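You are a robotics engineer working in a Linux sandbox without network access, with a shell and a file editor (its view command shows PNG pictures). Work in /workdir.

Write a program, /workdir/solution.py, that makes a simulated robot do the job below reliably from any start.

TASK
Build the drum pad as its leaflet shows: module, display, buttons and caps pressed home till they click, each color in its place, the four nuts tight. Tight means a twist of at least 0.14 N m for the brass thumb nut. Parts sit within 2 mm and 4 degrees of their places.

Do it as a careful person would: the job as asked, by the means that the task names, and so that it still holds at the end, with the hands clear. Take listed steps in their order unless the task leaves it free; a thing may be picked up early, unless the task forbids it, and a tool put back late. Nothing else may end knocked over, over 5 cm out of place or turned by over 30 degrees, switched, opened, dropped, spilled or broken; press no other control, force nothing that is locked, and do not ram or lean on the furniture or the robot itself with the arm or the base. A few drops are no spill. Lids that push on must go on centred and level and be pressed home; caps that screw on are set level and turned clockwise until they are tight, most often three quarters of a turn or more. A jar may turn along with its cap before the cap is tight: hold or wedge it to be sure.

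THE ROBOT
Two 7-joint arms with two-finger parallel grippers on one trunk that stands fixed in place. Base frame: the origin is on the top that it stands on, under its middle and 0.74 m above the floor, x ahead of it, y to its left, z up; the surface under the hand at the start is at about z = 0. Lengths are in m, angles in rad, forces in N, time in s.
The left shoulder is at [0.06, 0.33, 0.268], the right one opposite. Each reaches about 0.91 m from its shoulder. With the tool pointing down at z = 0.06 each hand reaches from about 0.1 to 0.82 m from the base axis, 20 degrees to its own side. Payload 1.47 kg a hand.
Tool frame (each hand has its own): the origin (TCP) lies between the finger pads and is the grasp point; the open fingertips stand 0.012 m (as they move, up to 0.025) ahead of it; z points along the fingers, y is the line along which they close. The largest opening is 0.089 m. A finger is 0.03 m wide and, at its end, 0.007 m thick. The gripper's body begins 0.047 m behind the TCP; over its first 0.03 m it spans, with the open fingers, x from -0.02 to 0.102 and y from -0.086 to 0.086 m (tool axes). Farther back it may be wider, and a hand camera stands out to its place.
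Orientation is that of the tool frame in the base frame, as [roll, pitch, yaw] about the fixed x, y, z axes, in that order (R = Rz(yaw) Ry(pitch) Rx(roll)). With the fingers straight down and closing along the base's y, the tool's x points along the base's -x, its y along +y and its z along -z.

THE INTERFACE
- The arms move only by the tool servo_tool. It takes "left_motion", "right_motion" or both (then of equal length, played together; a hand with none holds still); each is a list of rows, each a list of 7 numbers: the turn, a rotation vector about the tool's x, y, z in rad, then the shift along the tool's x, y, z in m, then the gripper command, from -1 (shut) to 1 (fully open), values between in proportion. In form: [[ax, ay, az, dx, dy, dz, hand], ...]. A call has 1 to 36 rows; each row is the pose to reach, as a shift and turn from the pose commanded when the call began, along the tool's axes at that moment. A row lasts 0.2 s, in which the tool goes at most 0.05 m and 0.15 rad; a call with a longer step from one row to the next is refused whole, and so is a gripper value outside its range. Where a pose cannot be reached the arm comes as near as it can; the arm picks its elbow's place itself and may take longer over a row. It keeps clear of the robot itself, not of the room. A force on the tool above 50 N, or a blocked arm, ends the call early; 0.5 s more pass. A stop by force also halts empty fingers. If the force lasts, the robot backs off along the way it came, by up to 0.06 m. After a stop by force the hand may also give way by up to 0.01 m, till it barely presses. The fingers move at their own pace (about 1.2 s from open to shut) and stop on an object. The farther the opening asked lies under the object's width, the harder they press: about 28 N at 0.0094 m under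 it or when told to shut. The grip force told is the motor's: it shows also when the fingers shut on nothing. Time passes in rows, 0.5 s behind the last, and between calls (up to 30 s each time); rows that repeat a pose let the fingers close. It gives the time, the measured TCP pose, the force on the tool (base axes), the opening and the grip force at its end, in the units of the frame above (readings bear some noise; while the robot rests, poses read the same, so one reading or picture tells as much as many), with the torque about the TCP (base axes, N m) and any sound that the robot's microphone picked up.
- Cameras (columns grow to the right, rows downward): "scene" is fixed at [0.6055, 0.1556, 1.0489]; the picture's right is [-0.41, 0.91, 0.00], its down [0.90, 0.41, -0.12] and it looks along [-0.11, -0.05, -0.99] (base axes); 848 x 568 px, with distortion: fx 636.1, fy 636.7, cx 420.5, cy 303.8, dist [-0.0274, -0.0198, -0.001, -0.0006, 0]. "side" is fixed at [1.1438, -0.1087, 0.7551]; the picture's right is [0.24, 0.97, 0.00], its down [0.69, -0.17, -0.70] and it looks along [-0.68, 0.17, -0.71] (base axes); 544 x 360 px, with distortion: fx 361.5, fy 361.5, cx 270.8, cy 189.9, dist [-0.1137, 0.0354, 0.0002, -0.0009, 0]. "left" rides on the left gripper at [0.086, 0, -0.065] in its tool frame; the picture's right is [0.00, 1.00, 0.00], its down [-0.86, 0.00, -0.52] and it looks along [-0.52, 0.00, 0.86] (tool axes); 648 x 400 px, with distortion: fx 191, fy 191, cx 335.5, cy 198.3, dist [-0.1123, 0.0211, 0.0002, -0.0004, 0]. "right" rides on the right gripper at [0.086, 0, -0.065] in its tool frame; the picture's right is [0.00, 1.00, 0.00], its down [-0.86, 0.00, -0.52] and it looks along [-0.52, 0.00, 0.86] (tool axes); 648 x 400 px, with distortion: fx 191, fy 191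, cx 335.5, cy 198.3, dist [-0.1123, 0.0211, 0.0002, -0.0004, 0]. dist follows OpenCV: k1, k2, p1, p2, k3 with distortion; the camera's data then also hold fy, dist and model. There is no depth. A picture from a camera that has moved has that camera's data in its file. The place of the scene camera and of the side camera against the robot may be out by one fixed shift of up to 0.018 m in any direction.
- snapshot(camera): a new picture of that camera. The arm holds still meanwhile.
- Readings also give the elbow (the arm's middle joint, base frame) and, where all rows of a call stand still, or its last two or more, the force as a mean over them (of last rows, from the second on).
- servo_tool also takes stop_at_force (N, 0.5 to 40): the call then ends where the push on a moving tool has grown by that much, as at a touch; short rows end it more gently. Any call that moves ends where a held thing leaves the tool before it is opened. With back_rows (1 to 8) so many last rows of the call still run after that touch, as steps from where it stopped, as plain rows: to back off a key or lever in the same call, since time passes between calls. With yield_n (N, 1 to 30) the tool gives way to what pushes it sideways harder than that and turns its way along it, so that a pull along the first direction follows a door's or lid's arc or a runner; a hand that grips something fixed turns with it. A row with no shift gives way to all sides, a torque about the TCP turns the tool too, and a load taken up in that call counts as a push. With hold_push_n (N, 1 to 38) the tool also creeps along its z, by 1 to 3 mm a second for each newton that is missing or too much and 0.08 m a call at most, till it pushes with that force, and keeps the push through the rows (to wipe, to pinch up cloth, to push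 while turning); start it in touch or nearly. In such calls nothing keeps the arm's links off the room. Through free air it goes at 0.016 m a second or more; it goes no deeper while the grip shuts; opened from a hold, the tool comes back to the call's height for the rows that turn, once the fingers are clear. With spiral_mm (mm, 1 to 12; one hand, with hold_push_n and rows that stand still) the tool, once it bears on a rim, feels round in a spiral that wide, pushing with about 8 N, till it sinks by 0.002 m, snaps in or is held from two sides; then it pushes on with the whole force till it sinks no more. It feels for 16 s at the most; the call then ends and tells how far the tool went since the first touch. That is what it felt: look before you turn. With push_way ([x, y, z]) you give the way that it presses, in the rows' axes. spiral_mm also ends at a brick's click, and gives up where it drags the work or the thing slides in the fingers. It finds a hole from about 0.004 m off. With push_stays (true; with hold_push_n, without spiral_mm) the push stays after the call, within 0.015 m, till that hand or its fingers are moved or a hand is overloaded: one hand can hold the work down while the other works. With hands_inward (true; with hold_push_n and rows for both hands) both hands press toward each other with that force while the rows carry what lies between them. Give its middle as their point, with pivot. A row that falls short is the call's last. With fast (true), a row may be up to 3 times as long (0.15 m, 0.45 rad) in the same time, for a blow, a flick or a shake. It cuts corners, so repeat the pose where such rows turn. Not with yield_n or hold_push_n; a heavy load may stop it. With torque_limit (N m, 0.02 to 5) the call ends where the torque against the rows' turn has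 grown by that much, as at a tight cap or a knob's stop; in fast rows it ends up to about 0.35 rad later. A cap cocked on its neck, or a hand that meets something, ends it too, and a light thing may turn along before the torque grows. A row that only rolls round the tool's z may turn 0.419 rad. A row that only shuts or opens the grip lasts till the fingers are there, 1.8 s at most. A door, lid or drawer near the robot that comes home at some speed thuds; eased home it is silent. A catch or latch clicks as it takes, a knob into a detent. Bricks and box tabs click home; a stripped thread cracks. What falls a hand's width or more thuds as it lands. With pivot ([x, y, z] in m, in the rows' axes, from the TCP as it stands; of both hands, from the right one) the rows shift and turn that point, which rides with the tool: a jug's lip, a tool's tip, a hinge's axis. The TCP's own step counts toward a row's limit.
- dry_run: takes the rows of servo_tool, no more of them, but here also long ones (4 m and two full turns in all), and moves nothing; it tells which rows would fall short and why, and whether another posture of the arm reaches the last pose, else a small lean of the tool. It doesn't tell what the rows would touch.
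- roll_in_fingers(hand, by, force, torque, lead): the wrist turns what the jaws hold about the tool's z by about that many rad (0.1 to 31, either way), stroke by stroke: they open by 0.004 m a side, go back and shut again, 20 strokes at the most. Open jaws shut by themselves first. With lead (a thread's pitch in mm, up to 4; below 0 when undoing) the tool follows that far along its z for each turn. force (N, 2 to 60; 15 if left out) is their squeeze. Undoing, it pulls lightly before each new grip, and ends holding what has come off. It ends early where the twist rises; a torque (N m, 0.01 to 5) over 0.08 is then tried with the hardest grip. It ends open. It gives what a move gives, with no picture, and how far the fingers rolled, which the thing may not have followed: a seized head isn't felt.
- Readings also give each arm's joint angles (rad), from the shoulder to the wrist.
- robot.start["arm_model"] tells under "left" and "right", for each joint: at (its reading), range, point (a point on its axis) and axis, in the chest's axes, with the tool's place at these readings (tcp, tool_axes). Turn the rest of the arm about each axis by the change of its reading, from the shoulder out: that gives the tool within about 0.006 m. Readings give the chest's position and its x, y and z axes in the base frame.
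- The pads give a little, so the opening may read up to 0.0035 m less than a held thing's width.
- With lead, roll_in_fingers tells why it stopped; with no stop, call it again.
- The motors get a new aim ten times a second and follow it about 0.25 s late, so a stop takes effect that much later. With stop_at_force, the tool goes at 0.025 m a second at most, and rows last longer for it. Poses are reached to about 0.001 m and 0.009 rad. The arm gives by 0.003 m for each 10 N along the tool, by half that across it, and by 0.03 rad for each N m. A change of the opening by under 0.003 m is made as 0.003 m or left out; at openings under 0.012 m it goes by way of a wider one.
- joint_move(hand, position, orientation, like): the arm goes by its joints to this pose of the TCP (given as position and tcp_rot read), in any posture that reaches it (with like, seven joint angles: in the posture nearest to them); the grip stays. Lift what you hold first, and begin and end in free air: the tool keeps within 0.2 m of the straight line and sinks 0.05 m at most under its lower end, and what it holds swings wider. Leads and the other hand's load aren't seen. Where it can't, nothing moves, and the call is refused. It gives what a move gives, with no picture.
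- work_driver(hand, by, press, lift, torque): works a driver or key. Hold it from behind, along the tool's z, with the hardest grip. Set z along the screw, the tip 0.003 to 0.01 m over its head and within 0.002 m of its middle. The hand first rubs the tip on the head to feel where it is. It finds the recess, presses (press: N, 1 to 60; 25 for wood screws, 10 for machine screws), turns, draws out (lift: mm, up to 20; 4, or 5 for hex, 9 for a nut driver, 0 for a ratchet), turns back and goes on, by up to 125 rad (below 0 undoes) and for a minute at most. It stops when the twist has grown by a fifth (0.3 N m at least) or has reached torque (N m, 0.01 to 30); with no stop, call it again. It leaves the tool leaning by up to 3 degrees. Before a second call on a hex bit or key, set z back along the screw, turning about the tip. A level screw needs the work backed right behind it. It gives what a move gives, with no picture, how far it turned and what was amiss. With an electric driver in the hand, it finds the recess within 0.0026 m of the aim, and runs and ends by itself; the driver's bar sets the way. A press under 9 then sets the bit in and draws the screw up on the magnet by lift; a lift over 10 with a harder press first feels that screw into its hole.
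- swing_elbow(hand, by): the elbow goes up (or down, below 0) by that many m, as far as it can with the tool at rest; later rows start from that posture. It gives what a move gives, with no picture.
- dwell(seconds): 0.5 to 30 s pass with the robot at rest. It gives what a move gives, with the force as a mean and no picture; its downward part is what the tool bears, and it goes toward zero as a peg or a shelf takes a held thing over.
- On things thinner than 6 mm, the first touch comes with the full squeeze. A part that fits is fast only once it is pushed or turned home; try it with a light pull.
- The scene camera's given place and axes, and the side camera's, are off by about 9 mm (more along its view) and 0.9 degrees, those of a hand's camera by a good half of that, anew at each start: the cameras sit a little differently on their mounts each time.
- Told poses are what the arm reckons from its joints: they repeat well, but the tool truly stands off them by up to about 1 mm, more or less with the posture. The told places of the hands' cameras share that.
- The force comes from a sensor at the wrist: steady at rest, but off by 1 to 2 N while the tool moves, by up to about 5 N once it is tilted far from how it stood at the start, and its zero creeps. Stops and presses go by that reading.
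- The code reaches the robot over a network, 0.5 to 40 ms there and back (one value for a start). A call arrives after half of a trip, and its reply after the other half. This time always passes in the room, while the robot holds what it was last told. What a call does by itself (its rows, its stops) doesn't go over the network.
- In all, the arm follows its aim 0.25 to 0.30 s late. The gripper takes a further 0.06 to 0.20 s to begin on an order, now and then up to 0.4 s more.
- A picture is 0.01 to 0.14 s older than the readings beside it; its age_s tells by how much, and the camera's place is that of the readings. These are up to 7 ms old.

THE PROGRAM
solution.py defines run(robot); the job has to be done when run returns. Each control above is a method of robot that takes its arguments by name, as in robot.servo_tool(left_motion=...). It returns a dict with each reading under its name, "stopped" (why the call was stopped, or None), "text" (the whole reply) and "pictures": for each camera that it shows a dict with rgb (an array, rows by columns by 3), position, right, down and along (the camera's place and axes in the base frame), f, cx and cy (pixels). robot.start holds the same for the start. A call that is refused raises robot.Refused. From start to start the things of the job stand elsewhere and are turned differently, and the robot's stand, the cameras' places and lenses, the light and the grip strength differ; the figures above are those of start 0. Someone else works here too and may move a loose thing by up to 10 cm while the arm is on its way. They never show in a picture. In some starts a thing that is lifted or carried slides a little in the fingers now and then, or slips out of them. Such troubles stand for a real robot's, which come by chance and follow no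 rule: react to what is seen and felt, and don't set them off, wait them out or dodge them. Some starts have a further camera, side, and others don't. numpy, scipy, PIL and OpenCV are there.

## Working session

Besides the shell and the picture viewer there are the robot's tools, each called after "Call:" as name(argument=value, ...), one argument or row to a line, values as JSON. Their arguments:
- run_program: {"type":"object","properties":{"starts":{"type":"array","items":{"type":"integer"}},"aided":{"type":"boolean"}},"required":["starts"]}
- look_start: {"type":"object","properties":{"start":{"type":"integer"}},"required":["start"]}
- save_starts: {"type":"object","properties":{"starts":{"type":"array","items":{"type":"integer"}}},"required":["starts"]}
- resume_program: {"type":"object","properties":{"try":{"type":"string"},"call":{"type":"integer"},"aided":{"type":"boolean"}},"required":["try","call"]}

Start 0 reads:
clock: 0.0
left_position: [0.362, 0.2881, 0.3543]
left_tcp_rot: [3.141, -0.002, 3.141]
left_ft_force: [0.0, -0.1, -0.1]
left_ft_torque: [0.01, 0.0, 0.0]
left_gripper_width: 0.0889
left_finger_force: 0.2
left_joint angles: [0.602, -0.623, -0.318, 2.199, -0.183, 1.543, -2.796]
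left_elbow: [-0.0379, 0.4168, 0.535]
right_position: [0.4888, -0.0333, 0.3123]
right_tcp_rot: [-3.14, 0.0, 3.141]
right_ft_force: [0.0, -0.1, -0.1]
right_ft_torque: [0.01, 0.0, 0.0]
right_gripper_width: 0.0889
right_finger_force: 0.2
right_joint angles: [0.288, 0.154, 0.349, 1.623, -0.054, 1.374, -2.498]
right_elbow: [0.145, -0.286, 0.55]
chest position: [0.0, -0.0002, 0.2681]
chest axes: [[1.0, 0.0004, 0.0], [-0.0004, 1.0, 0.0], [0.0, 0.0, 1.0]]
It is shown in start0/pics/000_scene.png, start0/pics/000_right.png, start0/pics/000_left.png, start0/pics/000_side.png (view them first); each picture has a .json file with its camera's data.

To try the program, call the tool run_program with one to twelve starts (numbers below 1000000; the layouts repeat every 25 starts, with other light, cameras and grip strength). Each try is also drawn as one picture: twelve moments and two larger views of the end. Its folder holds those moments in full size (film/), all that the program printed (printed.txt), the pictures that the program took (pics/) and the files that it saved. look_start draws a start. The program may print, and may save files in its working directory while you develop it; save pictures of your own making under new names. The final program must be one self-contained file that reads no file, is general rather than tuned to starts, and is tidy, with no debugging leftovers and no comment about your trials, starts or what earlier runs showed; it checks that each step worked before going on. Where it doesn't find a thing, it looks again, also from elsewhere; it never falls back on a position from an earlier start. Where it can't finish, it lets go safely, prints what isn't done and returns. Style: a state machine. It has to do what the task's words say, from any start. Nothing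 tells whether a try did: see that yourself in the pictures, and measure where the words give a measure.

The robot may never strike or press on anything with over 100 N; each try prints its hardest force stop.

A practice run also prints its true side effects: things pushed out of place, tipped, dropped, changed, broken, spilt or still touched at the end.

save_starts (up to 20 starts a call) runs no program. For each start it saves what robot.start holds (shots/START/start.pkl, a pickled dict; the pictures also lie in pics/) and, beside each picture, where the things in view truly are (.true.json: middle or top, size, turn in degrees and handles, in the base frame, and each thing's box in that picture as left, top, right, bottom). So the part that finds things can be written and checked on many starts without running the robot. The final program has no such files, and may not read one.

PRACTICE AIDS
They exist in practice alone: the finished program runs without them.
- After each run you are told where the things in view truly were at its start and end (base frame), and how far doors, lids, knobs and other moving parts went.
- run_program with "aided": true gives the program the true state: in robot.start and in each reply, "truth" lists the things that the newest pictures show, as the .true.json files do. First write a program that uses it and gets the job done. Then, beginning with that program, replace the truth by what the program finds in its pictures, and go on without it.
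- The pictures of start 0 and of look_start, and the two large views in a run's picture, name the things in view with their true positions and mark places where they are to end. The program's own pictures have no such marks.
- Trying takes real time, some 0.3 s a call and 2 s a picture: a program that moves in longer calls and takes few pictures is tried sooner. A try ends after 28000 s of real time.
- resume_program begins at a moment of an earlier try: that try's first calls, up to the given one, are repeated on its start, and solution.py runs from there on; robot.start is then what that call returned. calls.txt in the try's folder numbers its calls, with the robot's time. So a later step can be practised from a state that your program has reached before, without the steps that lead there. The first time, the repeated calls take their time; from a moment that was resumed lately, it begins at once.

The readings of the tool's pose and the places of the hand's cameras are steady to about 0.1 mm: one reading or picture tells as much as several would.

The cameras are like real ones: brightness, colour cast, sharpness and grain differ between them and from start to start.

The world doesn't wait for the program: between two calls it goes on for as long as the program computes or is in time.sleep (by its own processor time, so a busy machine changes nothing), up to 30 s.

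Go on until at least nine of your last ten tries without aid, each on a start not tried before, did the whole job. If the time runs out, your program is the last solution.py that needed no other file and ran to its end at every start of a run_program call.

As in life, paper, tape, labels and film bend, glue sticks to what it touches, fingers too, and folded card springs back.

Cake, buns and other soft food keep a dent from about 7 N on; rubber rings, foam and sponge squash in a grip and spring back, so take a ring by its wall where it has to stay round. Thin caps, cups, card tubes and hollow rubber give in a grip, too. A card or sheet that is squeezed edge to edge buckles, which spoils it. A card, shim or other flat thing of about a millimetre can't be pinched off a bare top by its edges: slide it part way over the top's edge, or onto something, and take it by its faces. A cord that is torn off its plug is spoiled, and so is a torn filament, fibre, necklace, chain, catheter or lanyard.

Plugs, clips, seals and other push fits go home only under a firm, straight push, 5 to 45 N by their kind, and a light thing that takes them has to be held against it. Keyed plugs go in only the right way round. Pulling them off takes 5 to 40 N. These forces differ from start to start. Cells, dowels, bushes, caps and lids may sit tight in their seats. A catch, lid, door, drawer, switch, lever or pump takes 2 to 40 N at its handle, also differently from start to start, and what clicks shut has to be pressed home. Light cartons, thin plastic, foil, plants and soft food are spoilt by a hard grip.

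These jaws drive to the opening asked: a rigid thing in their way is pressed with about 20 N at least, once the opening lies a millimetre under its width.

```bash
cd /workdir; ls -laR . | head -60; nproc; python3 -V
```

```text
.:
total 16
drwxr-xr-x  4 agent agent 4096 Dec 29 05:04 .
drwxr-xr-x 22 root  root  4096 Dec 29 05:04 ..
drwxr-xr-x  2 agent agent 4096 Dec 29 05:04 pics
drwxr-xr-x  3 agent agent 4096 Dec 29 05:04 start0

./pics:
total 8
drwxr-xr-x 2 agent agent 4096 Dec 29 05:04 .
drwxr-xr-x 4 agent agent 4096 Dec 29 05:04 ..

./start0:
total 12
drwxr-xr-x 3 agent agent 4096 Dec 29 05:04 .
drwxr-xr-x 4 agent agent 4096 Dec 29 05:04 ..
drwxr-xr-x 2 agent agent 4096 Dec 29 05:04 pics

./start0/pics:
total 1744
drwxr-xr-x 2 agent agent   4096 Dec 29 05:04 .
drwxr-xr-x 3 agent agent   4096 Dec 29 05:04 ..
-rw-r--r-- 1 agent agent    274 Jan  1  1970 000_left.json
-rw-r--r-- 1 agent agent 395612 Jan  1  1970 000_left.png
-rw-r--r-- 1 agent agent    276 Jan  1  1970 000_right.json
-rw-r--r-- 1 agent agent 431512 Jan  1  1970 000_right.png
-rw-r--r-- 1 agent agent    278 Jan  1  1970 000_scene.json
-rw-r--r-- 1 agent agent 577330 Jan  1  1970 000_scene.png
-rw-r--r-- 1 agent agent    277 Jan  1  1970 000_side.json
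-rw-r--r-- 1 agent agent 351069 Jan  1  1970 000_side.png
2
Python 3.13.15
```

View /workdir/start0/pics/000_scene.png

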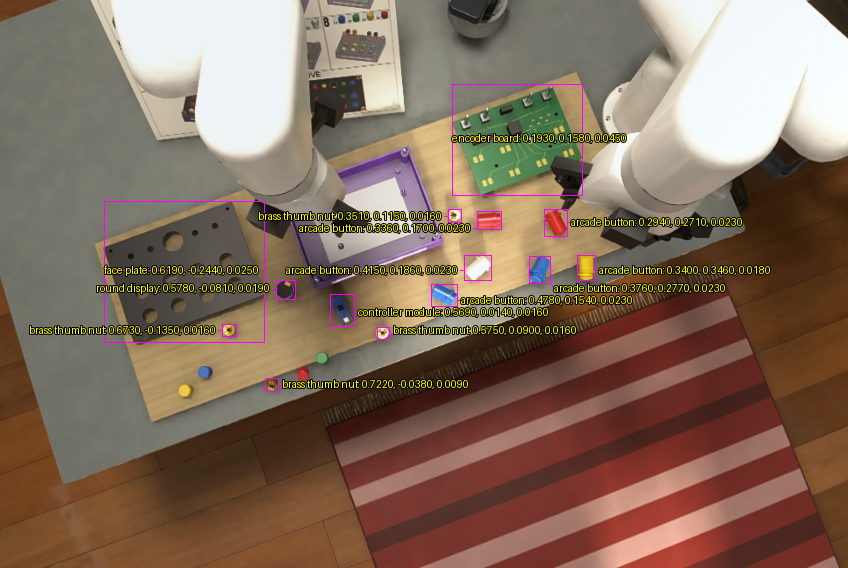

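View /workdir/start0/pics/000_right.png

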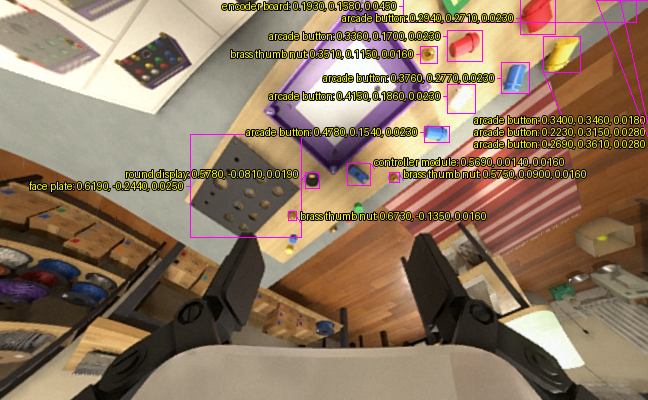

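View /workdir/start0/pics/000_left.png

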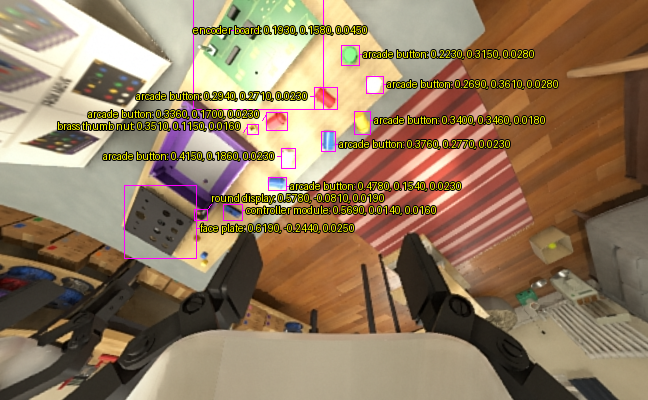

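View /workdir/start0/pics/000_side.png

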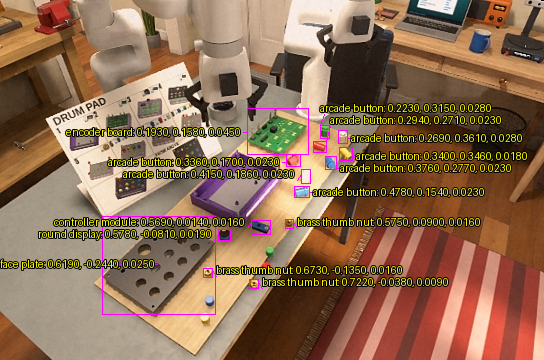

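Call:
save_starts(
  starts=[0,1,2,3,4,5,6,7,8,9,10,11,12],
)

```text
shots/0: start.pkl, pics/000_scene.true.json, pics/000_right.true.json, pics/000_left.true.json, pics/000_side.true.json
shots/1: start.pkl, pics/000_scene.true.json, pics/000_right.true.json, pics/000_left.true.json, pics/000_side.true.json
shots/2: start.pkl, pics/000_scene.true.json, pics/000_right.true.json, pics/000_left.true.json, pics/000_side.true.json
shots/3: start.pkl, pics/000_scene.true.json, pics/000_right.true.json, pics/000_left.true.json, pics/000_side.true.json
shots/4: start.pkl, pics/000_scene.true.json, pics/000_right.true.json, pics/000_left.true.json, pics/000_side.true.json
shots/5: start.pkl, pics/000_scene.true.json, pics/000_right.true.json, pics/000_left.true.json, pics/000_side.true.json
shots/6: start.pkl, pics/000_scene.true.json, pics/000_right.true.json, pics/000_left.true.json, pics/000_side.true.json
shots/7: start.pkl, pics/000_scene.true.json, pics/000_right.true.json, pics/000_left.true.json, pics/000_side.true.json
shots/8: start.pkl, pics/000_scene.true.json, pics/000_right.true.json, pics/000_left.true.json, pics/000_side.true.json
shots/9: start.pkl, pics/000_scene.true.json, pics/000_right.true.json, pics/000_left.true.json, pics/000_side.true.json
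shots/10: start.pkl, pics/000_scene.true.json, pics/000_right.true.json, pics/000_left.true.json, pics/000_side.true.json
shots/11: start.pkl, pics/000_scene.true.json, pics/000_right.true.json, pics/000_left.true.json, pics/000_side.true.json
shots/12: start.pkl, pics/000_scene.true.json, pics/000_right.true.json, pics/000_left.true.json, pics/000_side.true.json
```

```bash
cd /workdir; cat start0/pics/*.json; ls -R shots | head -50; pip list 2>/dev/null; free -g
```

```text
{"position": [0.2756, 0.2876, 0.4192], "right": [-0.0011, 1.0, 0.0007], "down": [0.8567, 0.0006, 0.5159], "along": [0.5159, 0.0012, -0.8567], "f": 191.0, "cx": 335.5, "cy": 198.3, "fy": 191.0, "dist": [-0.1123, 0.0211, 0.0002, -0.0004, 0], "model": "radial", "age_s": 0.035}{"position": [0.4023, -0.0325, 0.3779], "right": [-0.0013, 1.0, -0.0007], "down": [0.8558, 0.0015, 0.5173], "along": [0.5173, 0.0001, -0.8558], "f": 191.0, "cx": 335.5, "cy": 198.3, "fy": 191.0, "dist": [-0.1123, 0.0211, 0.0002, -0.0004, 0], "model": "radial", "age_s": 0.024}{"position": [0.6055, 0.1556, 1.0489], "right": [-0.4137, 0.9104, 0.0], "down": [0.9038, 0.4107, -0.1201], "along": [-0.1094, -0.0497, -0.9928], "f": 636.1, "cx": 420.5, "cy": 303.8, "fy": 636.7, "dist": [-0.0274, -0.0198, -0.001, -0.0006, 0], "model": "radial", "age_s": 0.052}{"position": [1.1438, -0.1087, 0.7551], "right": [0.2369, 0.9715, 0.0], "down": [0.6905, -0.1684, -0.7035], "along": [-0.6835, 0.1666, -0.7107], "f": 361.5, "cx": 270.8, "cy": 189.9, "fy": 361.5, "dist": [-0.1137, 0.0354, 0.0002, -0.0009, 0], "model": "radial", "age_s": 0.097}shots:
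0
1
10
11
12
2
3
4
5
6
7
8
9

shots/0:
pics
start.pkl

shots/0/pics:
000_left.json
000_left.png
000_left.true.json
000_right.json
000_right.png
000_right.true.json
000_scene.json
000_scene.png
000_scene.true.json
000_side.json
000_side.png
000_side.true.json

shots/1:
pics
start.pkl

shots/1/pics:
000_left.json
000_left.png
000_left.true.json
000_right.json
000_right.png
000_right.true.json
000_scene.json
000_scene.png
000_scene.true.json
000_side.json
000_side.png
000_side.true.json
               total        used        free      shared  buff/cache   available
Mem:               3           0           3           0           0           3
Swap:              0           0           0
```

```bash
cd /workdir; cat shots/0/pics/000_scene.true.json; echo; python3 -c "
import pickle
s=pickle.load(open('shots/0/start.pkl','rb'))
for k,v in s.items():
    if k=='pictures':
        for c,p in v.items(): print(c,{a:(b if a!='rgb' else b.shape) for a,b in p.items()})
    else: print(repr(k),repr(v))
import cv2,scipy,numpy,PIL;print(cv2.__version__,scipy.__version__,numpy.__version__)
"; which gcc g++ cc
```

```text
{"time_s": 0.0, "things": [{"name": "encoder board", "centre": [0.193, 0.158, 0.045], "size": [0.18, 0.132, 0.044], "yaw": 135.0, "tilt": 0, "foot_top_z": [0.023, 0.067], "box": [452, 84, 582, 195]}, {"name": "face plate", "centre": [0.619, -0.244, 0.025], "size": [0.22, 0.164, 0.004], "yaw": 135.0, "tilt": 0, "foot_top_z": [0.023, 0.027], "box": [104, 201, 264, 342]}, {"name": "controller module", "centre": [0.569, 0.014, 0.016], "size": [0.046, 0.02, 0.014], "yaw": -129.0, "tilt": 0, "foot_top_z": [0.009, 0.023], "box": [330, 294, 354, 326]}, {"name": "round display", "centre": [0.578, -0.081, 0.019], "size": [0.03, 0.03, 0.02], "yaw": -94.0, "tilt": 0, "foot_top_z":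 [0.009, 0.029], "box": [276, 280, 295, 299]}, {"name": "brass thumb nut", "centre": [0.575, 0.09, 0.016], "size": [0.02, 0.02, 0.013], "yaw": 166.0, "tilt": 0, "foot_top_z": [0.009, 0.022], "box": [377, 327, 389, 339]}, {"name": "brass thumb nut", "centre": [0.673, -0.135, 0.016], "size": [0.02, 0.02, 0.013], "yaw": 174.0, "tilt": 0, "foot_top_z": [0.009, 0.022], "box": [222, 324, 236, 336]}, {"name": "brass thumb nut", "centre": [0.722, -0.038, 0.009], "size": [0.02, 0.02, 0.013], "yaw": 141.0, "tilt": 49, "foot_top_z": [-0.005, 0.023], "box": [265, 378, 278, 391]}, {"name": "brass thumb nut", "centre": [0.351, 0.115, 0.016], "size": [0.02, 0.02, 0.013], "yaw": 29.0, "tilt": 0, "foot_top_z": [0.009, 0.022], "box": [448, 209, 461, 222]}, {"name": "arcade button", "centre": [0.294, 0.271, 0.023], "size": [0.029, 0.029, 0.038], "yaw": 53.0, "tilt": 84, "foot_top_z": [0.006, 0.039], "box": [544, 209, 567, 236]}, {"name": "arcade button", "centre": [0.34, 0.346, 0.018], "size": [0.029, 0.029, 0.038], "yaw": 27.0, "tilt": 113, "foot_top_z": [-0.003, 0.039], "box": [577, 255, 595, 280]}, {"name": "arcade button", "centre": [0.223, 0.315, 0.028], "size": [0.029, 0.029, 0.038], "yaw": 135.0, "tilt": 0, "foot_top_z": [0.009, 0.048]}, {"name": "arcade button", "centre": [0.376, 0.277, 0.023], "size": [0.029, 0.029, 0.038], "yaw": 177.0, "tilt": 84, "foot_top_z": [0.006, 0.039], "box": [529, 256, 550, 283]}, {"name": "arcade button", "centre": [0.269, 0.361, 0.028], "size": [0.029, 0.029, 0.038], "yaw": 135.0, "tilt": 0, "foot_top_z": [0.009, 0.048]}, {"name": "arcade button", "centre": [0.415, 0.186, 0.023], "size": [0.029, 0.029, 0.038], "yaw": -24.0, "tilt": 84, "foot_top_z": [0.006, 0.039], "box": [464, 255, 491, 280]}, {"name": "arcade button", "centre": [0.336, 0.17, 0.023],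 "size": [0.029, 0.029, 0.038], "yaw": -62.0, "tilt": 84, "foot_top_z": [0.006, 0.039], "box": [477, 211, 501, 229]}, {"name": "arcade button", "centre": [0.478, 0.154, 0.023], "size": [0.029, 0.029, 0.038], "yaw": -94.0, "tilt": 84, "foot_top_z": [0.006, 0.039], "box": [431, 284, 457, 306]}]}
'stopped' None
'text' 'clock: 0.0\nleft_position: [0.362, 0.2881, 0.3543]\nleft_tcp_rot: [3.141, -0.002, 3.141]\nleft_ft_force: [0.0, -0.1, -0.1]\nleft_ft_torque: [0.01, 0.0, 0.0]\nleft_gripper_width: 0.0889\nleft_finger_force: 0.2\nleft_joint angles: [0.602, -0.623, -0.318, 2.199, -0.183, 1.543, -2.796]\nleft_elbow: [-0.0379, 0.4168, 0.535]\nright_position: [0.4888, -0.0333, 0.3123]\nright_tcp_rot: [-3.14, 0.0, 3.141]\nright_ft_force: [0.0, -0.1, -0.1]\nright_ft_torque: [0.01, 0.0, 0.0]\nright_gripper_width: 0.0889\nright_finger_force: 0.2\nright_joint angles: [0.288, 0.154, 0.349, 1.623, -0.054, 1.374, -2.498]\nright_elbow: [0.145, -0.286, 0.55]\nchest position: [0.0, -0.0002, 0.2681]\nchest axes: [[1.0, 0.0004, 0.0], [-0.0004, 1.0, 0.0], [0.0, 0.0, 1.0]]'
'clock' 0.0
'left_position' [0.362, 0.2881, 0.3543]
'left_tcp_rot' [3.141, -0.002, 3.141]
'left_ft_force' [0.0, -0.1, -0.1]
'left_ft_torque' [0.01, 0.0, 0.0]
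'left_gripper_width' 0.0889
'left_finger_force' 0.2
'left_joint angles' [0.602, -0.623, -0.318, 2.199, -0.183, 1.543, -2.796]
'left_elbow' [-0.0379, 0.4168, 0.535]
'right_position' [0.4888, -0.0333, 0.3123]
'right_tcp_rot' [-3.14, 0.0, 3.141]
'right_ft_force' [0.0, -0.1, -0.1]
'right_ft_torque' [0.01, 0.0, 0.0]
'right_gripper_width' 0.0889
'right_finger_force' 0.2
'right_joint angles' [0.288, 0.154, 0.349, 1.623, -0.054, 1.374, -2.498]
'right_elbow' [0.145, -0.286, 0.55]
'chest position' [0.0, -0.0002, 0.2681]
'chest axes' [[1.0, 0.0004, 0.0], [-0.0004, 1.0, 0.0], [0.0, 0.0, 1.0]]
scene {'position': array([0.6055, 0.1556, 1.0489]), 'right': array([-0.4137,  0.9104,  0.    ]), 'down': array([ 0.9038,  0.4107, -0.1201]), 'along': array([-0.1094, -0.0497, -0.9928]), 'f': 636.1, 'cx': 420.5, 'cy': 303.8, 'fy': 636.7, 'dist': array([-0.0274, -0.0198, -0.001 , -0.0006,  0.    ]), 'model': 'radial', 'age_s': 0.052, 'rgb': (568, 848, 3)}
right {'position': array([ 0.4023, -0.0325,  0.3779]), 'right': array([-1.3e-03,  1.0e+00, -7.0e-04]), 'down': array([0.8558, 0.0015, 0.5173]), 'along': array([ 5.173e-01,  1.000e-04, -8.558e-01]), 'f': 191.0, 'cx': 335.5, 'cy': 198.3, 'fy': 191.0, 'dist': array([-0.1123,  0.0211,  0.0002, -0.0004,  0.    ]), 'model': 'radial', 'age_s': 0.024, 'rgb': (400, 648, 3)}
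left {'position': array([0.2756, 0.2876, 0.4192]), 'right': array([-1.1e-03,  1.0e+00,  7.0e-04]), 'down': array([8.567e-01, 6.000e-04, 5.159e-01]), 'along': array([ 0.5159,  0.0012, -0.8567]), 'f': 191.0, 'cx': 335.5, 'cy': 198.3, 'fy': 191.0, 'dist': array([-0.1123,  0.0211,  0.0002, -0.0004,  0.    ]), 'model': 'radial', 'age_s': 0.035, 'rgb': (400, 648, 3)}
side {'position': array([ 1.1438, -0.1087,  0.7551]), 'right': array([0.2369, 0.9715, 0.    ]), 'down': array([ 0.6905, -0.1684, -0.7035]), 'along': array([-0.6835,  0.1666, -0.7107]), 'f': 361.5, 'cx': 270.8, 'cy': 189.9, 'fy': 361.5, 'dist': array([-0.1137,  0.0354,  0.0002, -0.0009,  0.    ]), 'model': 'radial', 'age_s': 0.097, 'rgb': (360, 544, 3)}
'arm_model' {'left': {'at': [0.60179, -0.62221, -0.3173, 2.19842, -0.18309, 1.54287, -2.79532], 'range': [[-3.05433, 3.05433], [-2.02458, 2.05949], [-3.05433, 3.05433], [-0.05236, 3.15905], [-3.05433, 3.05433], [-1.65806, 3.10669], [-3.05433, 3.05433]], 'point': [[0.06, 0.33, 0.0], [0.06, 0.33, 0.0], [-0.0808, 0.4267, 0.2381], [-0.0381, 0.4172, 0.2672], [0.2908, 0.3136, 0.3335], [0.2908, 0.3136, 0.3335], [0.3622, 0.2878, 0.2364]], 'axis': [[0.0, 0.0, -1.0], [0.5661, 0.8243, 0.0], [0.4805, -0.33, -0.8126], [0.3288, 0.9267, -0.1819], [-0.9402, 0.3393, 0.029], [0.3394, 0.9406, 0.0], [0.0009, -0.0003, 1.0]], 'slides': [False, False, False, False, False, False, False], 'tcp': [0.3621, 0.2878, 0.0866], 'tool_axes': [[-1.0, 0.0, 0.0009], [0.0, 1.0, 0.0003], [-0.0009, 0.0003, -1.0]]}, 'right': {'at': [0.28763, 0.15359, 0.34941, 1.62333, -0.05445, 1.37427, -2.49757], 'range': [[-3.05433, 3.05433], [-2.02458, 2.05949], [-3.05433, 3.05433], [-0.05236, 3.15905], [-3.05433, 3.05433], [-1.65806, 3.10669], [-3.05433, 3.05433]], 'point': [[0.06, -0.33, 0.0], [0.06, -0.33, 0.0], [0.103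, -0.3173, 0.2896], [0.1446, -0.2862, 0.282], [0.4279, -0.0789, 0.291], [0.4279, -0.0789, 0.291], [0.4887, -0.0333, 0.194]], 'axis': [[0.0, 0.0, 1.0], [-0.2836, 0.9589, 0.0], [0.1467, 0.0434, 0.9882], [-0.591, 0.805, 0.0524], [0.7845, 0.5886, -0.1954], [-0.6003, 0.7998, -0.001], [0.0005, -0.0009, -1.0]], 'slides': [False, False, False, False, False, False, False], 'tcp': [0.4888, -0.0335, 0.0442], 'tool_axes': [[-1.0, 0.0001, -0.0005], [0.0001, 1.0, -0.0009], [0.0005, -0.0009, -1.0]]}}
4.12.0 1.16.1 2.3.5which: no gcc in (/usr/local/sbin:/usr/local/bin:/usr/sbin:/usr/bin:/sbin:/bin)
which: no g++ in (/usr/local/sbin:/usr/local/bin:/usr/sbin:/usr/bin:/sbin:/bin)
which: no cc in (/usr/local/sbin:/usr/local/bin:/usr/sbin:/usr/bin:/sbin:/bin)
```

Call:
save_starts(
  starts=[13,14,15,16,17,18,19,20,21,22,23,24],
)

```text
shots/13: start.pkl, pics/000_scene.true.json, pics/000_right.true.json, pics/000_left.true.json, pics/000_side.true.json
shots/14: start.pkl, pics/000_scene.true.json, pics/000_right.true.json, pics/000_left.true.json, pics/000_side.true.json
shots/15: start.pkl, pics/000_scene.true.json, pics/000_right.true.json, pics/000_left.true.json, pics/000_side.true.json
shots/16: start.pkl, pics/000_scene.true.json, pics/000_right.true.json, pics/000_left.true.json, pics/000_side.true.json
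shots/17: start.pkl, pics/000_scene.true.json, pics/000_right.true.json, pics/000_left.true.json, pics/000_side.true.json
shots/18: start.pkl, pics/000_scene.true.json, pics/000_right.true.json, pics/000_left.true.json, pics/000_side.true.json
shots/19: start.pkl, pics/000_scene.true.json, pics/000_right.true.json, pics/000_left.true.json, pics/000_side.true.json
shots/20: start.pkl, pics/000_scene.true.json, pics/000_right.true.json, pics/000_left.true.json, pics/000_side.true.json
shots/21: start.pkl, pics/000_scene.true.json, pics/000_right.true.json, pics/000_left.true.json, pics/000_side.true.json
shots/22: start.pkl, pics/000_scene.true.json, pics/000_right.true.json, pics/000_left.true.json, pics/000_side.true.json
shots/23: start.pkl, pics/000_scene.true.json, pics/000_right.true.json, pics/000_left.true.json, pics/000_side.true.json
shots/24: start.pkl, pics/000_scene.true.json, pics/000_right.true.json, pics/000_left.true.json, pics/000_side.true.json
```

```bash
cd /workdir; mkdir -p v; python3 -c "
from PIL import Image
for k in range(5):
    W=Image.new('RGB',(848*2,568*3))
    for i in range(6):
        s=k*6+i
        if s<25: W.paste(Image.open(f'shots/{s}/pics/000_scene.png'),((i%2)*848,(i//2)*568))
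    W.save(f'v/sc{k}.png')
"
for s in $(seq 0 24); do ls shots/$s/pics | grep -c side.png; done | tr '\n' ' '
```

```text
1 1 1 1 1 1 1 1 1 1 1 1 1 1 1 1 1 1 1 1 1 1 1 1 1 
```

View /workdir/v/sc0.png

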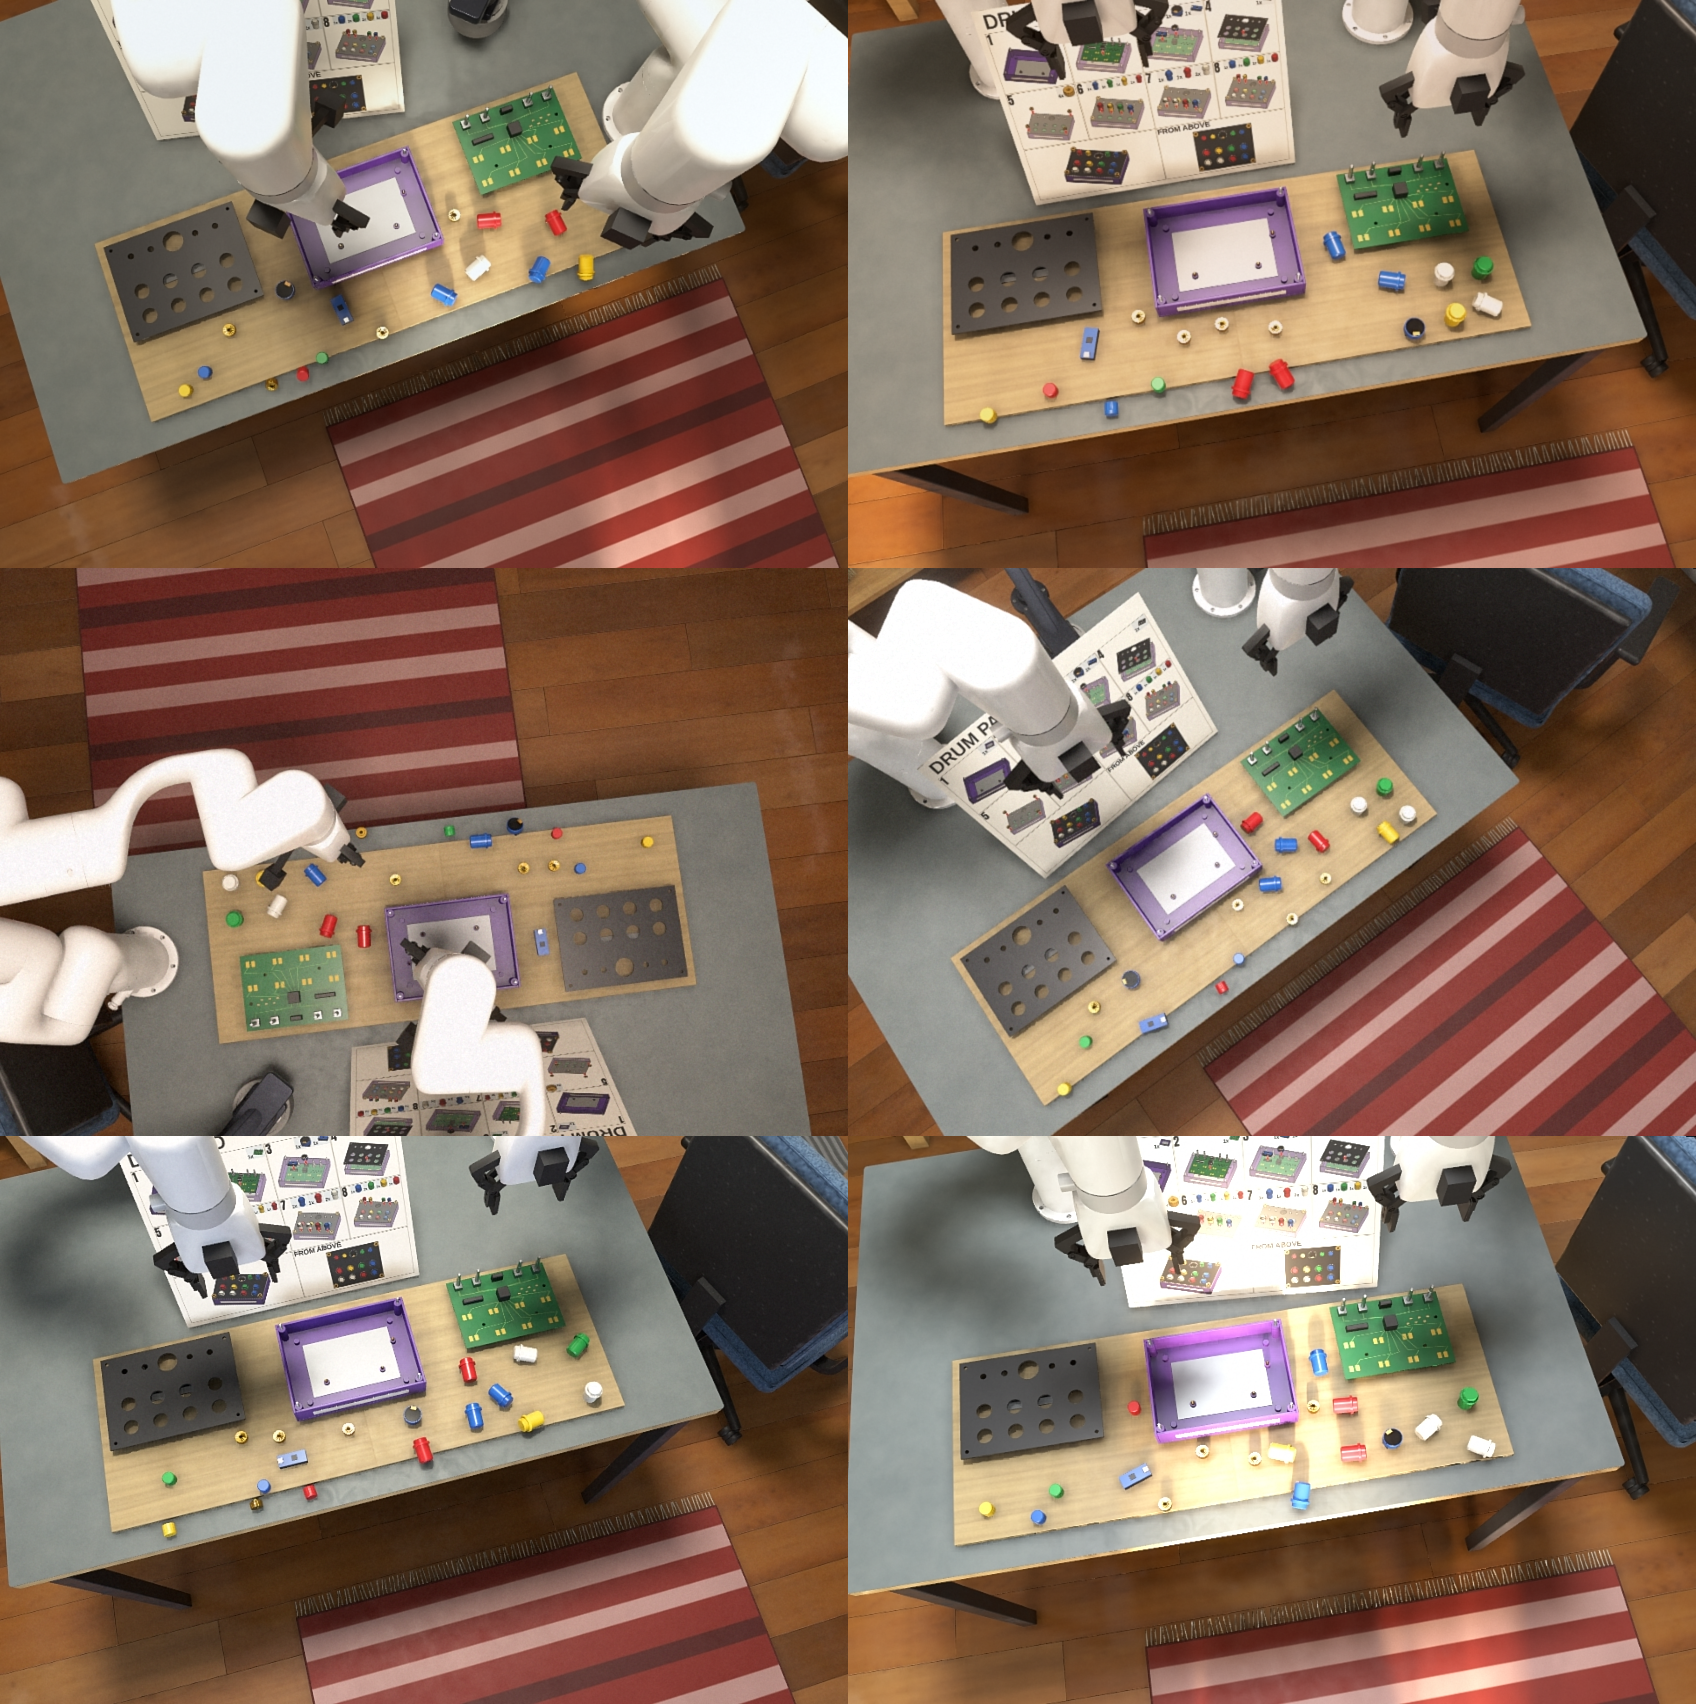

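View /workdir/v/sc1.png

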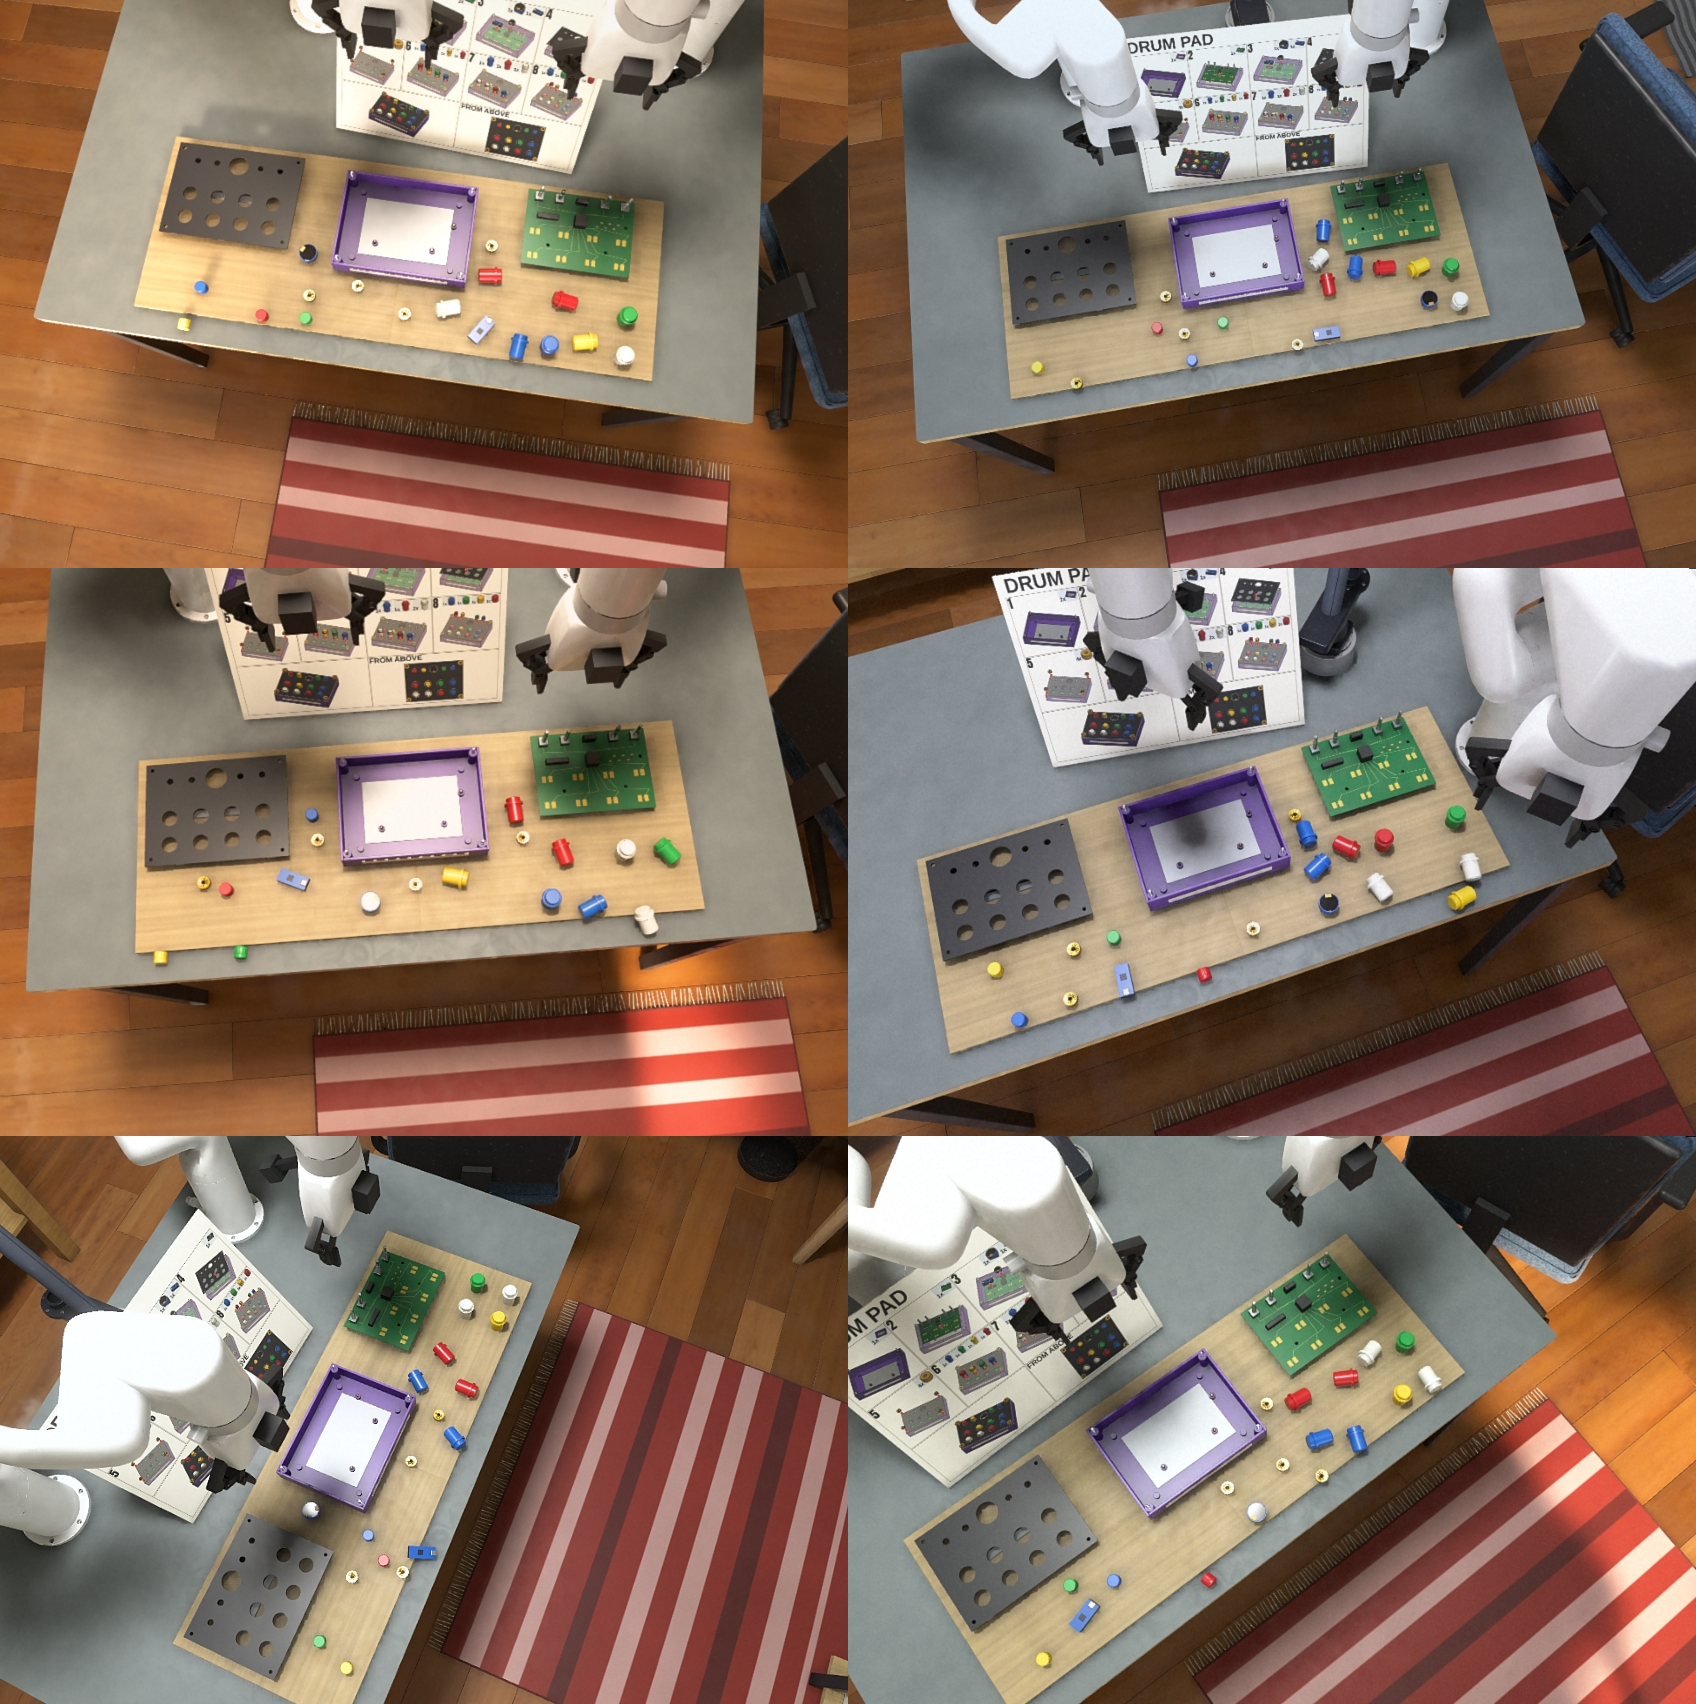

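```bash
cd /workdir; cat > truth.py <<'E'
import json,glob,pickle,numpy as np
def things(s):
    out=[]
    for f in sorted(glob.glob(f'shots/{s}/pics/*.true.json')):
        for t in json.load(open(f))['things']:
            if not any(t['name']==o['name'] and t['centre']==o['centre'] for o in out): out.append(t)
    return out
E
python3 -c "
from truth import *
import collections
for s in range(25):
    T=things(s); st=pickle.load(open(f'shots/{s}/start.pkl','rb'))
    b=[t for t in T if t['name']=='encoder board'];p=[t for t in T if t['name']=='face plate']
    print(s,[(t['centre'],t['yaw']) for t in b+p],st['left_position'],st['right_position'],np.round(st['pictures']['scene']['position'],2))
    print('    ',{n:[t['tilt'] for t in T if t['name']==n] for n in sorted(set(t['name'] for t in T)) if n not in('encoder board','face plate')})
"
```

```text
0 [([0.193, 0.158, 0.045], 135.0), ([0.619, -0.244, 0.025], 135.0)] [0.362, 0.2881, 0.3543] [0.4888, -0.0333, 0.3123] [0.61 0.16 1.05]
     {'arcade button': [84, 113, 0, 84, 0, 84, 84, 84], 'brass thumb nut': [0, 0, 49, 0], 'controller module': [0], 'round display': [0]}
1 [([0.448, 0.275, 0.045], 90.0), ([0.465, -0.31, 0.025], 90.0)] [0.462, 0.2819, 0.2588] [0.3746, -0.1131, 0.3507] [ 0.97 -0.01  1.02]
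     {'arcade button': [63, 0, 0, 84, 84, 0, 105, 84], 'brass thumb nut': [0, 0, 0, 0], 'controller module': [0], 'round display': [0]}
2 [([0.193, 0.087, 0.045], 135.0), ([0.619, -0.314, 0.025], 135.0)] [0.4275, 0.178, 0.2574] [0.377, -0.1039, 0.3041] [ 0.38 -0.04  1.43]
     {'arcade button': [84, 0, 0, 84, 0, 84, 84, 84], 'brass thumb nut': [0, 0, 0, 180], 'controller module': [0], 'round display': [24]}
3 [([0.448, 0.225, 0.045], 90.0), ([0.465, -0.36, 0.025], 90.0)] [0.3951, 0.2411, 0.3261] [0.3812, -0.0913, 0.3534] [ 0.76 -0.06  1.1 ]
     {'arcade button': [84, 84, 0, 84, 0, 0, 84, 84], 'brass thumb nut': [0, 0, 0, 0], 'controller module': [0], 'round display': [0]}
4 [([0.448, 0.175, 0.045], 90.0), ([0.465, -0.41, 0.025], 90.0)] [0.4289, 0.1734, 0.2859] [0.4441, -0.2361, 0.2612] [ 0.96 -0.13  1.02]
     {'arcade button': [84, 84, 84, 84, 0, 84, 80, 84], 'brass thumb nut': [90, 0, 0, 0], 'controller module': [0], 'round display': [0]}
5 [([0.448, 0.175, 0.045], 90.0), ([0.465, -0.41, 0.025], 90.0)] [0.4253, 0.1829, 0.3002] [0.4226, -0.1886, 0.2725] [ 0.95 -0.11  1.02]
     {'arcade button': [84, 84, 0, 84, 84, 84, 84, 109], 'brass thumb nut': [0, 0, 0, 0], 'controller module': [0], 'round display': [0]}
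6 [([0.448, 0.175, 0.045], 90.0), ([0.465, -0.41, 0.025], 90.0)] [0.366, 0.1392, 0.3207] [0.3665, -0.1381, 0.3476] [ 0.84 -0.03  1.05]
     {'arcade button': [84, 84, 0, 84, 0, 84, 84, 0], 'brass thumb nut': [0, 0, 0, 0], 'controller module': [0], 'round display': [0]}
7 [([0.448, 0.175, 0.045], 90.0), ([0.465, -0.41, 0.025], 90.0)] [0.3734, 0.1193, 0.3204] [0.3922, -0.2458, 0.2928] [ 1.02 -0.15  1.37]
     {'arcade button': [84, 84, 0, 84, 0, 84, 84, 84], 'brass thumb nut': [0, 0, 0, 0], 'controller module': [0], 'round display': [0]}
8 [([0.448, 0.275, 0.045], 90.0), ([0.465, -0.31, 0.025], 90.0)] [0.4136, 0.2075, 0.2658] [0.3768, -0.1071, 0.3435] [ 0.83 -0.01  1.05]
     {'arcade button': [84, 84, 84, 0, 63, 0, 84, 84], 'brass thumb nut': [0, 0, 0, 0], 'controller module': [0], 'round display': [0]}
9 [([0.193, 0.158, 0.045], 135.0), ([0.619, -0.244, 0.025], 135.0)] [0.3803, 0.3651, 0.362] [0.3854, -0.0701, 0.2945] [0.79 0.27 1.  ]
     {'arcade button': [0, 84, 0, 84, 83, 84, 84, 84], 'brass thumb nut': [0, 0, 0, 0], 'controller module': [0], 'round display': [0]}
10 [([0.448, 0.275, 0.045], 90.0), ([0.465, -0.31, 0.025], 90.0)] [0.4166, 0.2019, 0.3061] [0.4467, -0.1232, 0.2853] [ 0.74 -0.25  1.04]
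     {'arcade button': [84, 0, 0, 84, 0, 0, 84, 84], 'brass thumb nut': [0, 0, 0, 0], 'controller module': [17], 'round display': [0]}
11 [([0.448, 0.175, 0.045], 90.0), ([0.465, -0.41, 0.025], 90.0)] [0.4197, 0.1955, 0.3088] [0.3741, -0.1176, 0.2969] [ 0.77 -0.16  1.08]
     {'arcade button': [84, 0, 0, 84, 84, 84, 84, 84], 'brass thumb nut': [0, 0, 0, 0], 'controller module': [0], 'round display': [0]}
12 [([0.193, 0.087, 0.045], 135.0), ([0.619, -0.315, 0.025], 135.0)] [0.3549, 0.1658, 0.3312] [0.3635, -0.146, 0.354] [0.61 0.13 1.07]
     {'arcade button': [84, 84, 84, 84, 106, 84, 63, 84], 'brass thumb nut': [0, 0, 54, 0], 'controller module': [36], 'round display': [0]}
13 [([0.448, 0.075, 0.045], 90.0), ([0.465, -0.51, 0.025], 90.0)] [0.4605, 0.0476, 0.2318] [0.3388, -0.196, 0.3586] [ 0.87 -0.21  1.04]
     {'arcade button': [84, 84, 0, 0, 84, 0, 84, 84], 'brass thumb nut': [0, 0, 0, 0], 'controller module': [0], 'round display': [0]}
14 [([0.448, 0.075, 0.045], 90.0), ([0.465, -0.51, 0.025], 90.0)] [0.3876, 0.0508, 0.2775] [0.3908, -0.2472, 0.2792] [ 1.05 -0.4   1.34]
     {'arcade button': [0, 84, 84, 84, 0, 84, 84, 84], 'brass thumb nut': [0, 90, 180, 0], 'controller module': [0], 'round display': [0]}
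15 [([0.448, 0.275, 0.045], 90.0), ([0.465, -0.31, 0.025], 90.0)] [0.4067, 0.2204, 0.2819] [0.4501, -0.1086, 0.2612] [ 0.89 -0.02  1.04]
     {'arcade button': [84, 0, 0, 84, 81, 0, 84, 84], 'brass thumb nut': [0, 0, 180, 0], 'controller module': [0], 'round display': [0]}
16 [([0.448, 0.275, 0.045], 90.0), ([0.465, -0.31, 0.025], 90.0)] [0.4251, 0.2657, 0.3262] [0.384, -0.077, 0.2859] [0.82 0.   1.03]
     {'arcade button': [84, 0, 84, 63, 84, 84, 84, 84], 'brass thumb nut': [0, 0, 0, 90], 'controller module': [0], 'round display': [0]}
17 [([0.448, 0.175, 0.045], 90.0), ([0.465, -0.41, 0.025], 90.0)] [0.4527, 0.2294, 0.2725] [0.4401, -0.142, 0.2904] [ 0.92 -0.1   1.02]
     {'arcade button': [84, 84, 84, 84, 84, 84, 84, 91], 'brass thumb nut': [0, 180, 0, 0], 'controller module': [0], 'round display': [0]}
18 [([0.448, 0.175, 0.045], 90.0), ([0.465, -0.41, 0.025], 90.0)] [0.3638, 0.1449, 0.3469] [0.4444, -0.1277, 0.2671] [ 0.87 -0.12  1.08]
     {'arcade button': [84, 0, 0, 84, 84, 84, 84, 0], 'brass thumb nut': [180, 0, 0, 0], 'controller module': [0], 'round display': [0]}
19 [([0.448, 0.275, 0.045], 90.0), ([0.465, -0.31, 0.025], 90.0)] [0.3673, 0.2815, 0.3225] [0.4619, -0.0313, 0.3591] [ 0.8  -0.02  1.08]
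     {'arcade button': [0, 0, 0, 84, 0, 84, 84, 84], 'brass thumb nut': [0, 0, 0, 0], 'controller module': [0], 'round display': [0]}
20 [([0.448, 0.325, 0.045], 90.0), ([0.465, -0.26, 0.025], 90.0)] [0.3653, 0.2845, 0.3326] [0.4589, -0.0596, 0.2647] [ 0.77 -0.08  1.07]
     {'arcade button': [84, 0, 84, 84, 0, 63, 84, 84], 'brass thumb nut': [0, 0, 0, 0], 'controller module': [0], 'round display': [0]}
21 [([0.398, 0.225, 0.045], 90.0), ([0.415, -0.36, 0.025], 90.0)] [0.4083, 0.2176, 0.2621] [0.4408, -0.1416, 0.2672] [ 0.78 -0.23  1.02]
     {'arcade button': [84, 84, 84, 84, 0, 84, 84, 84], 'brass thumb nut': [0, 0, 90, 0], 'controller module': [0], 'round display': [0]}
22 [([0.448, 0.175, 0.045], 90.0), ([0.465, -0.41, 0.025], 90.0)] [0.4353, 0.1577, 0.2526] [0.4277, -0.1766, 0.2794] [ 1.14 -1.03  0.86]
     {'arcade button': [84, 0, 84, 84, 84, 0, 84, 0], 'brass thumb nut': [0, 90, 0, 0], 'controller module': [0], 'round display': [0]}
23 [([0.448, 0.175, 0.045], 90.0), ([0.465, -0.41, 0.025], 90.0)] [0.3629, 0.1468, 0.3463] [0.4435, -0.1324, 0.2644] [ 0.82 -0.11  1.07]
     {'arcade button': [84, 84, 84, 84, 84, 84, 84, 90], 'brass thumb nut': [0, 0, 0, 0], 'controller module': [0], 'round display': [0]}
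24 [([0.448, 0.275, 0.045], 90.0), ([0.465, -0.31, 0.025], 90.0)] [0.4222, 0.19, 0.2862] [0.3645, -0.1433, 0.3613] [0.89 0.02 1.03]
     {'arcade button': [84, 84, 0, 84, 0, 75, 84, 84], 'brass thumb nut': [0, 0, 0, 90], 'controller module': [0], 'round display': [0]}
```

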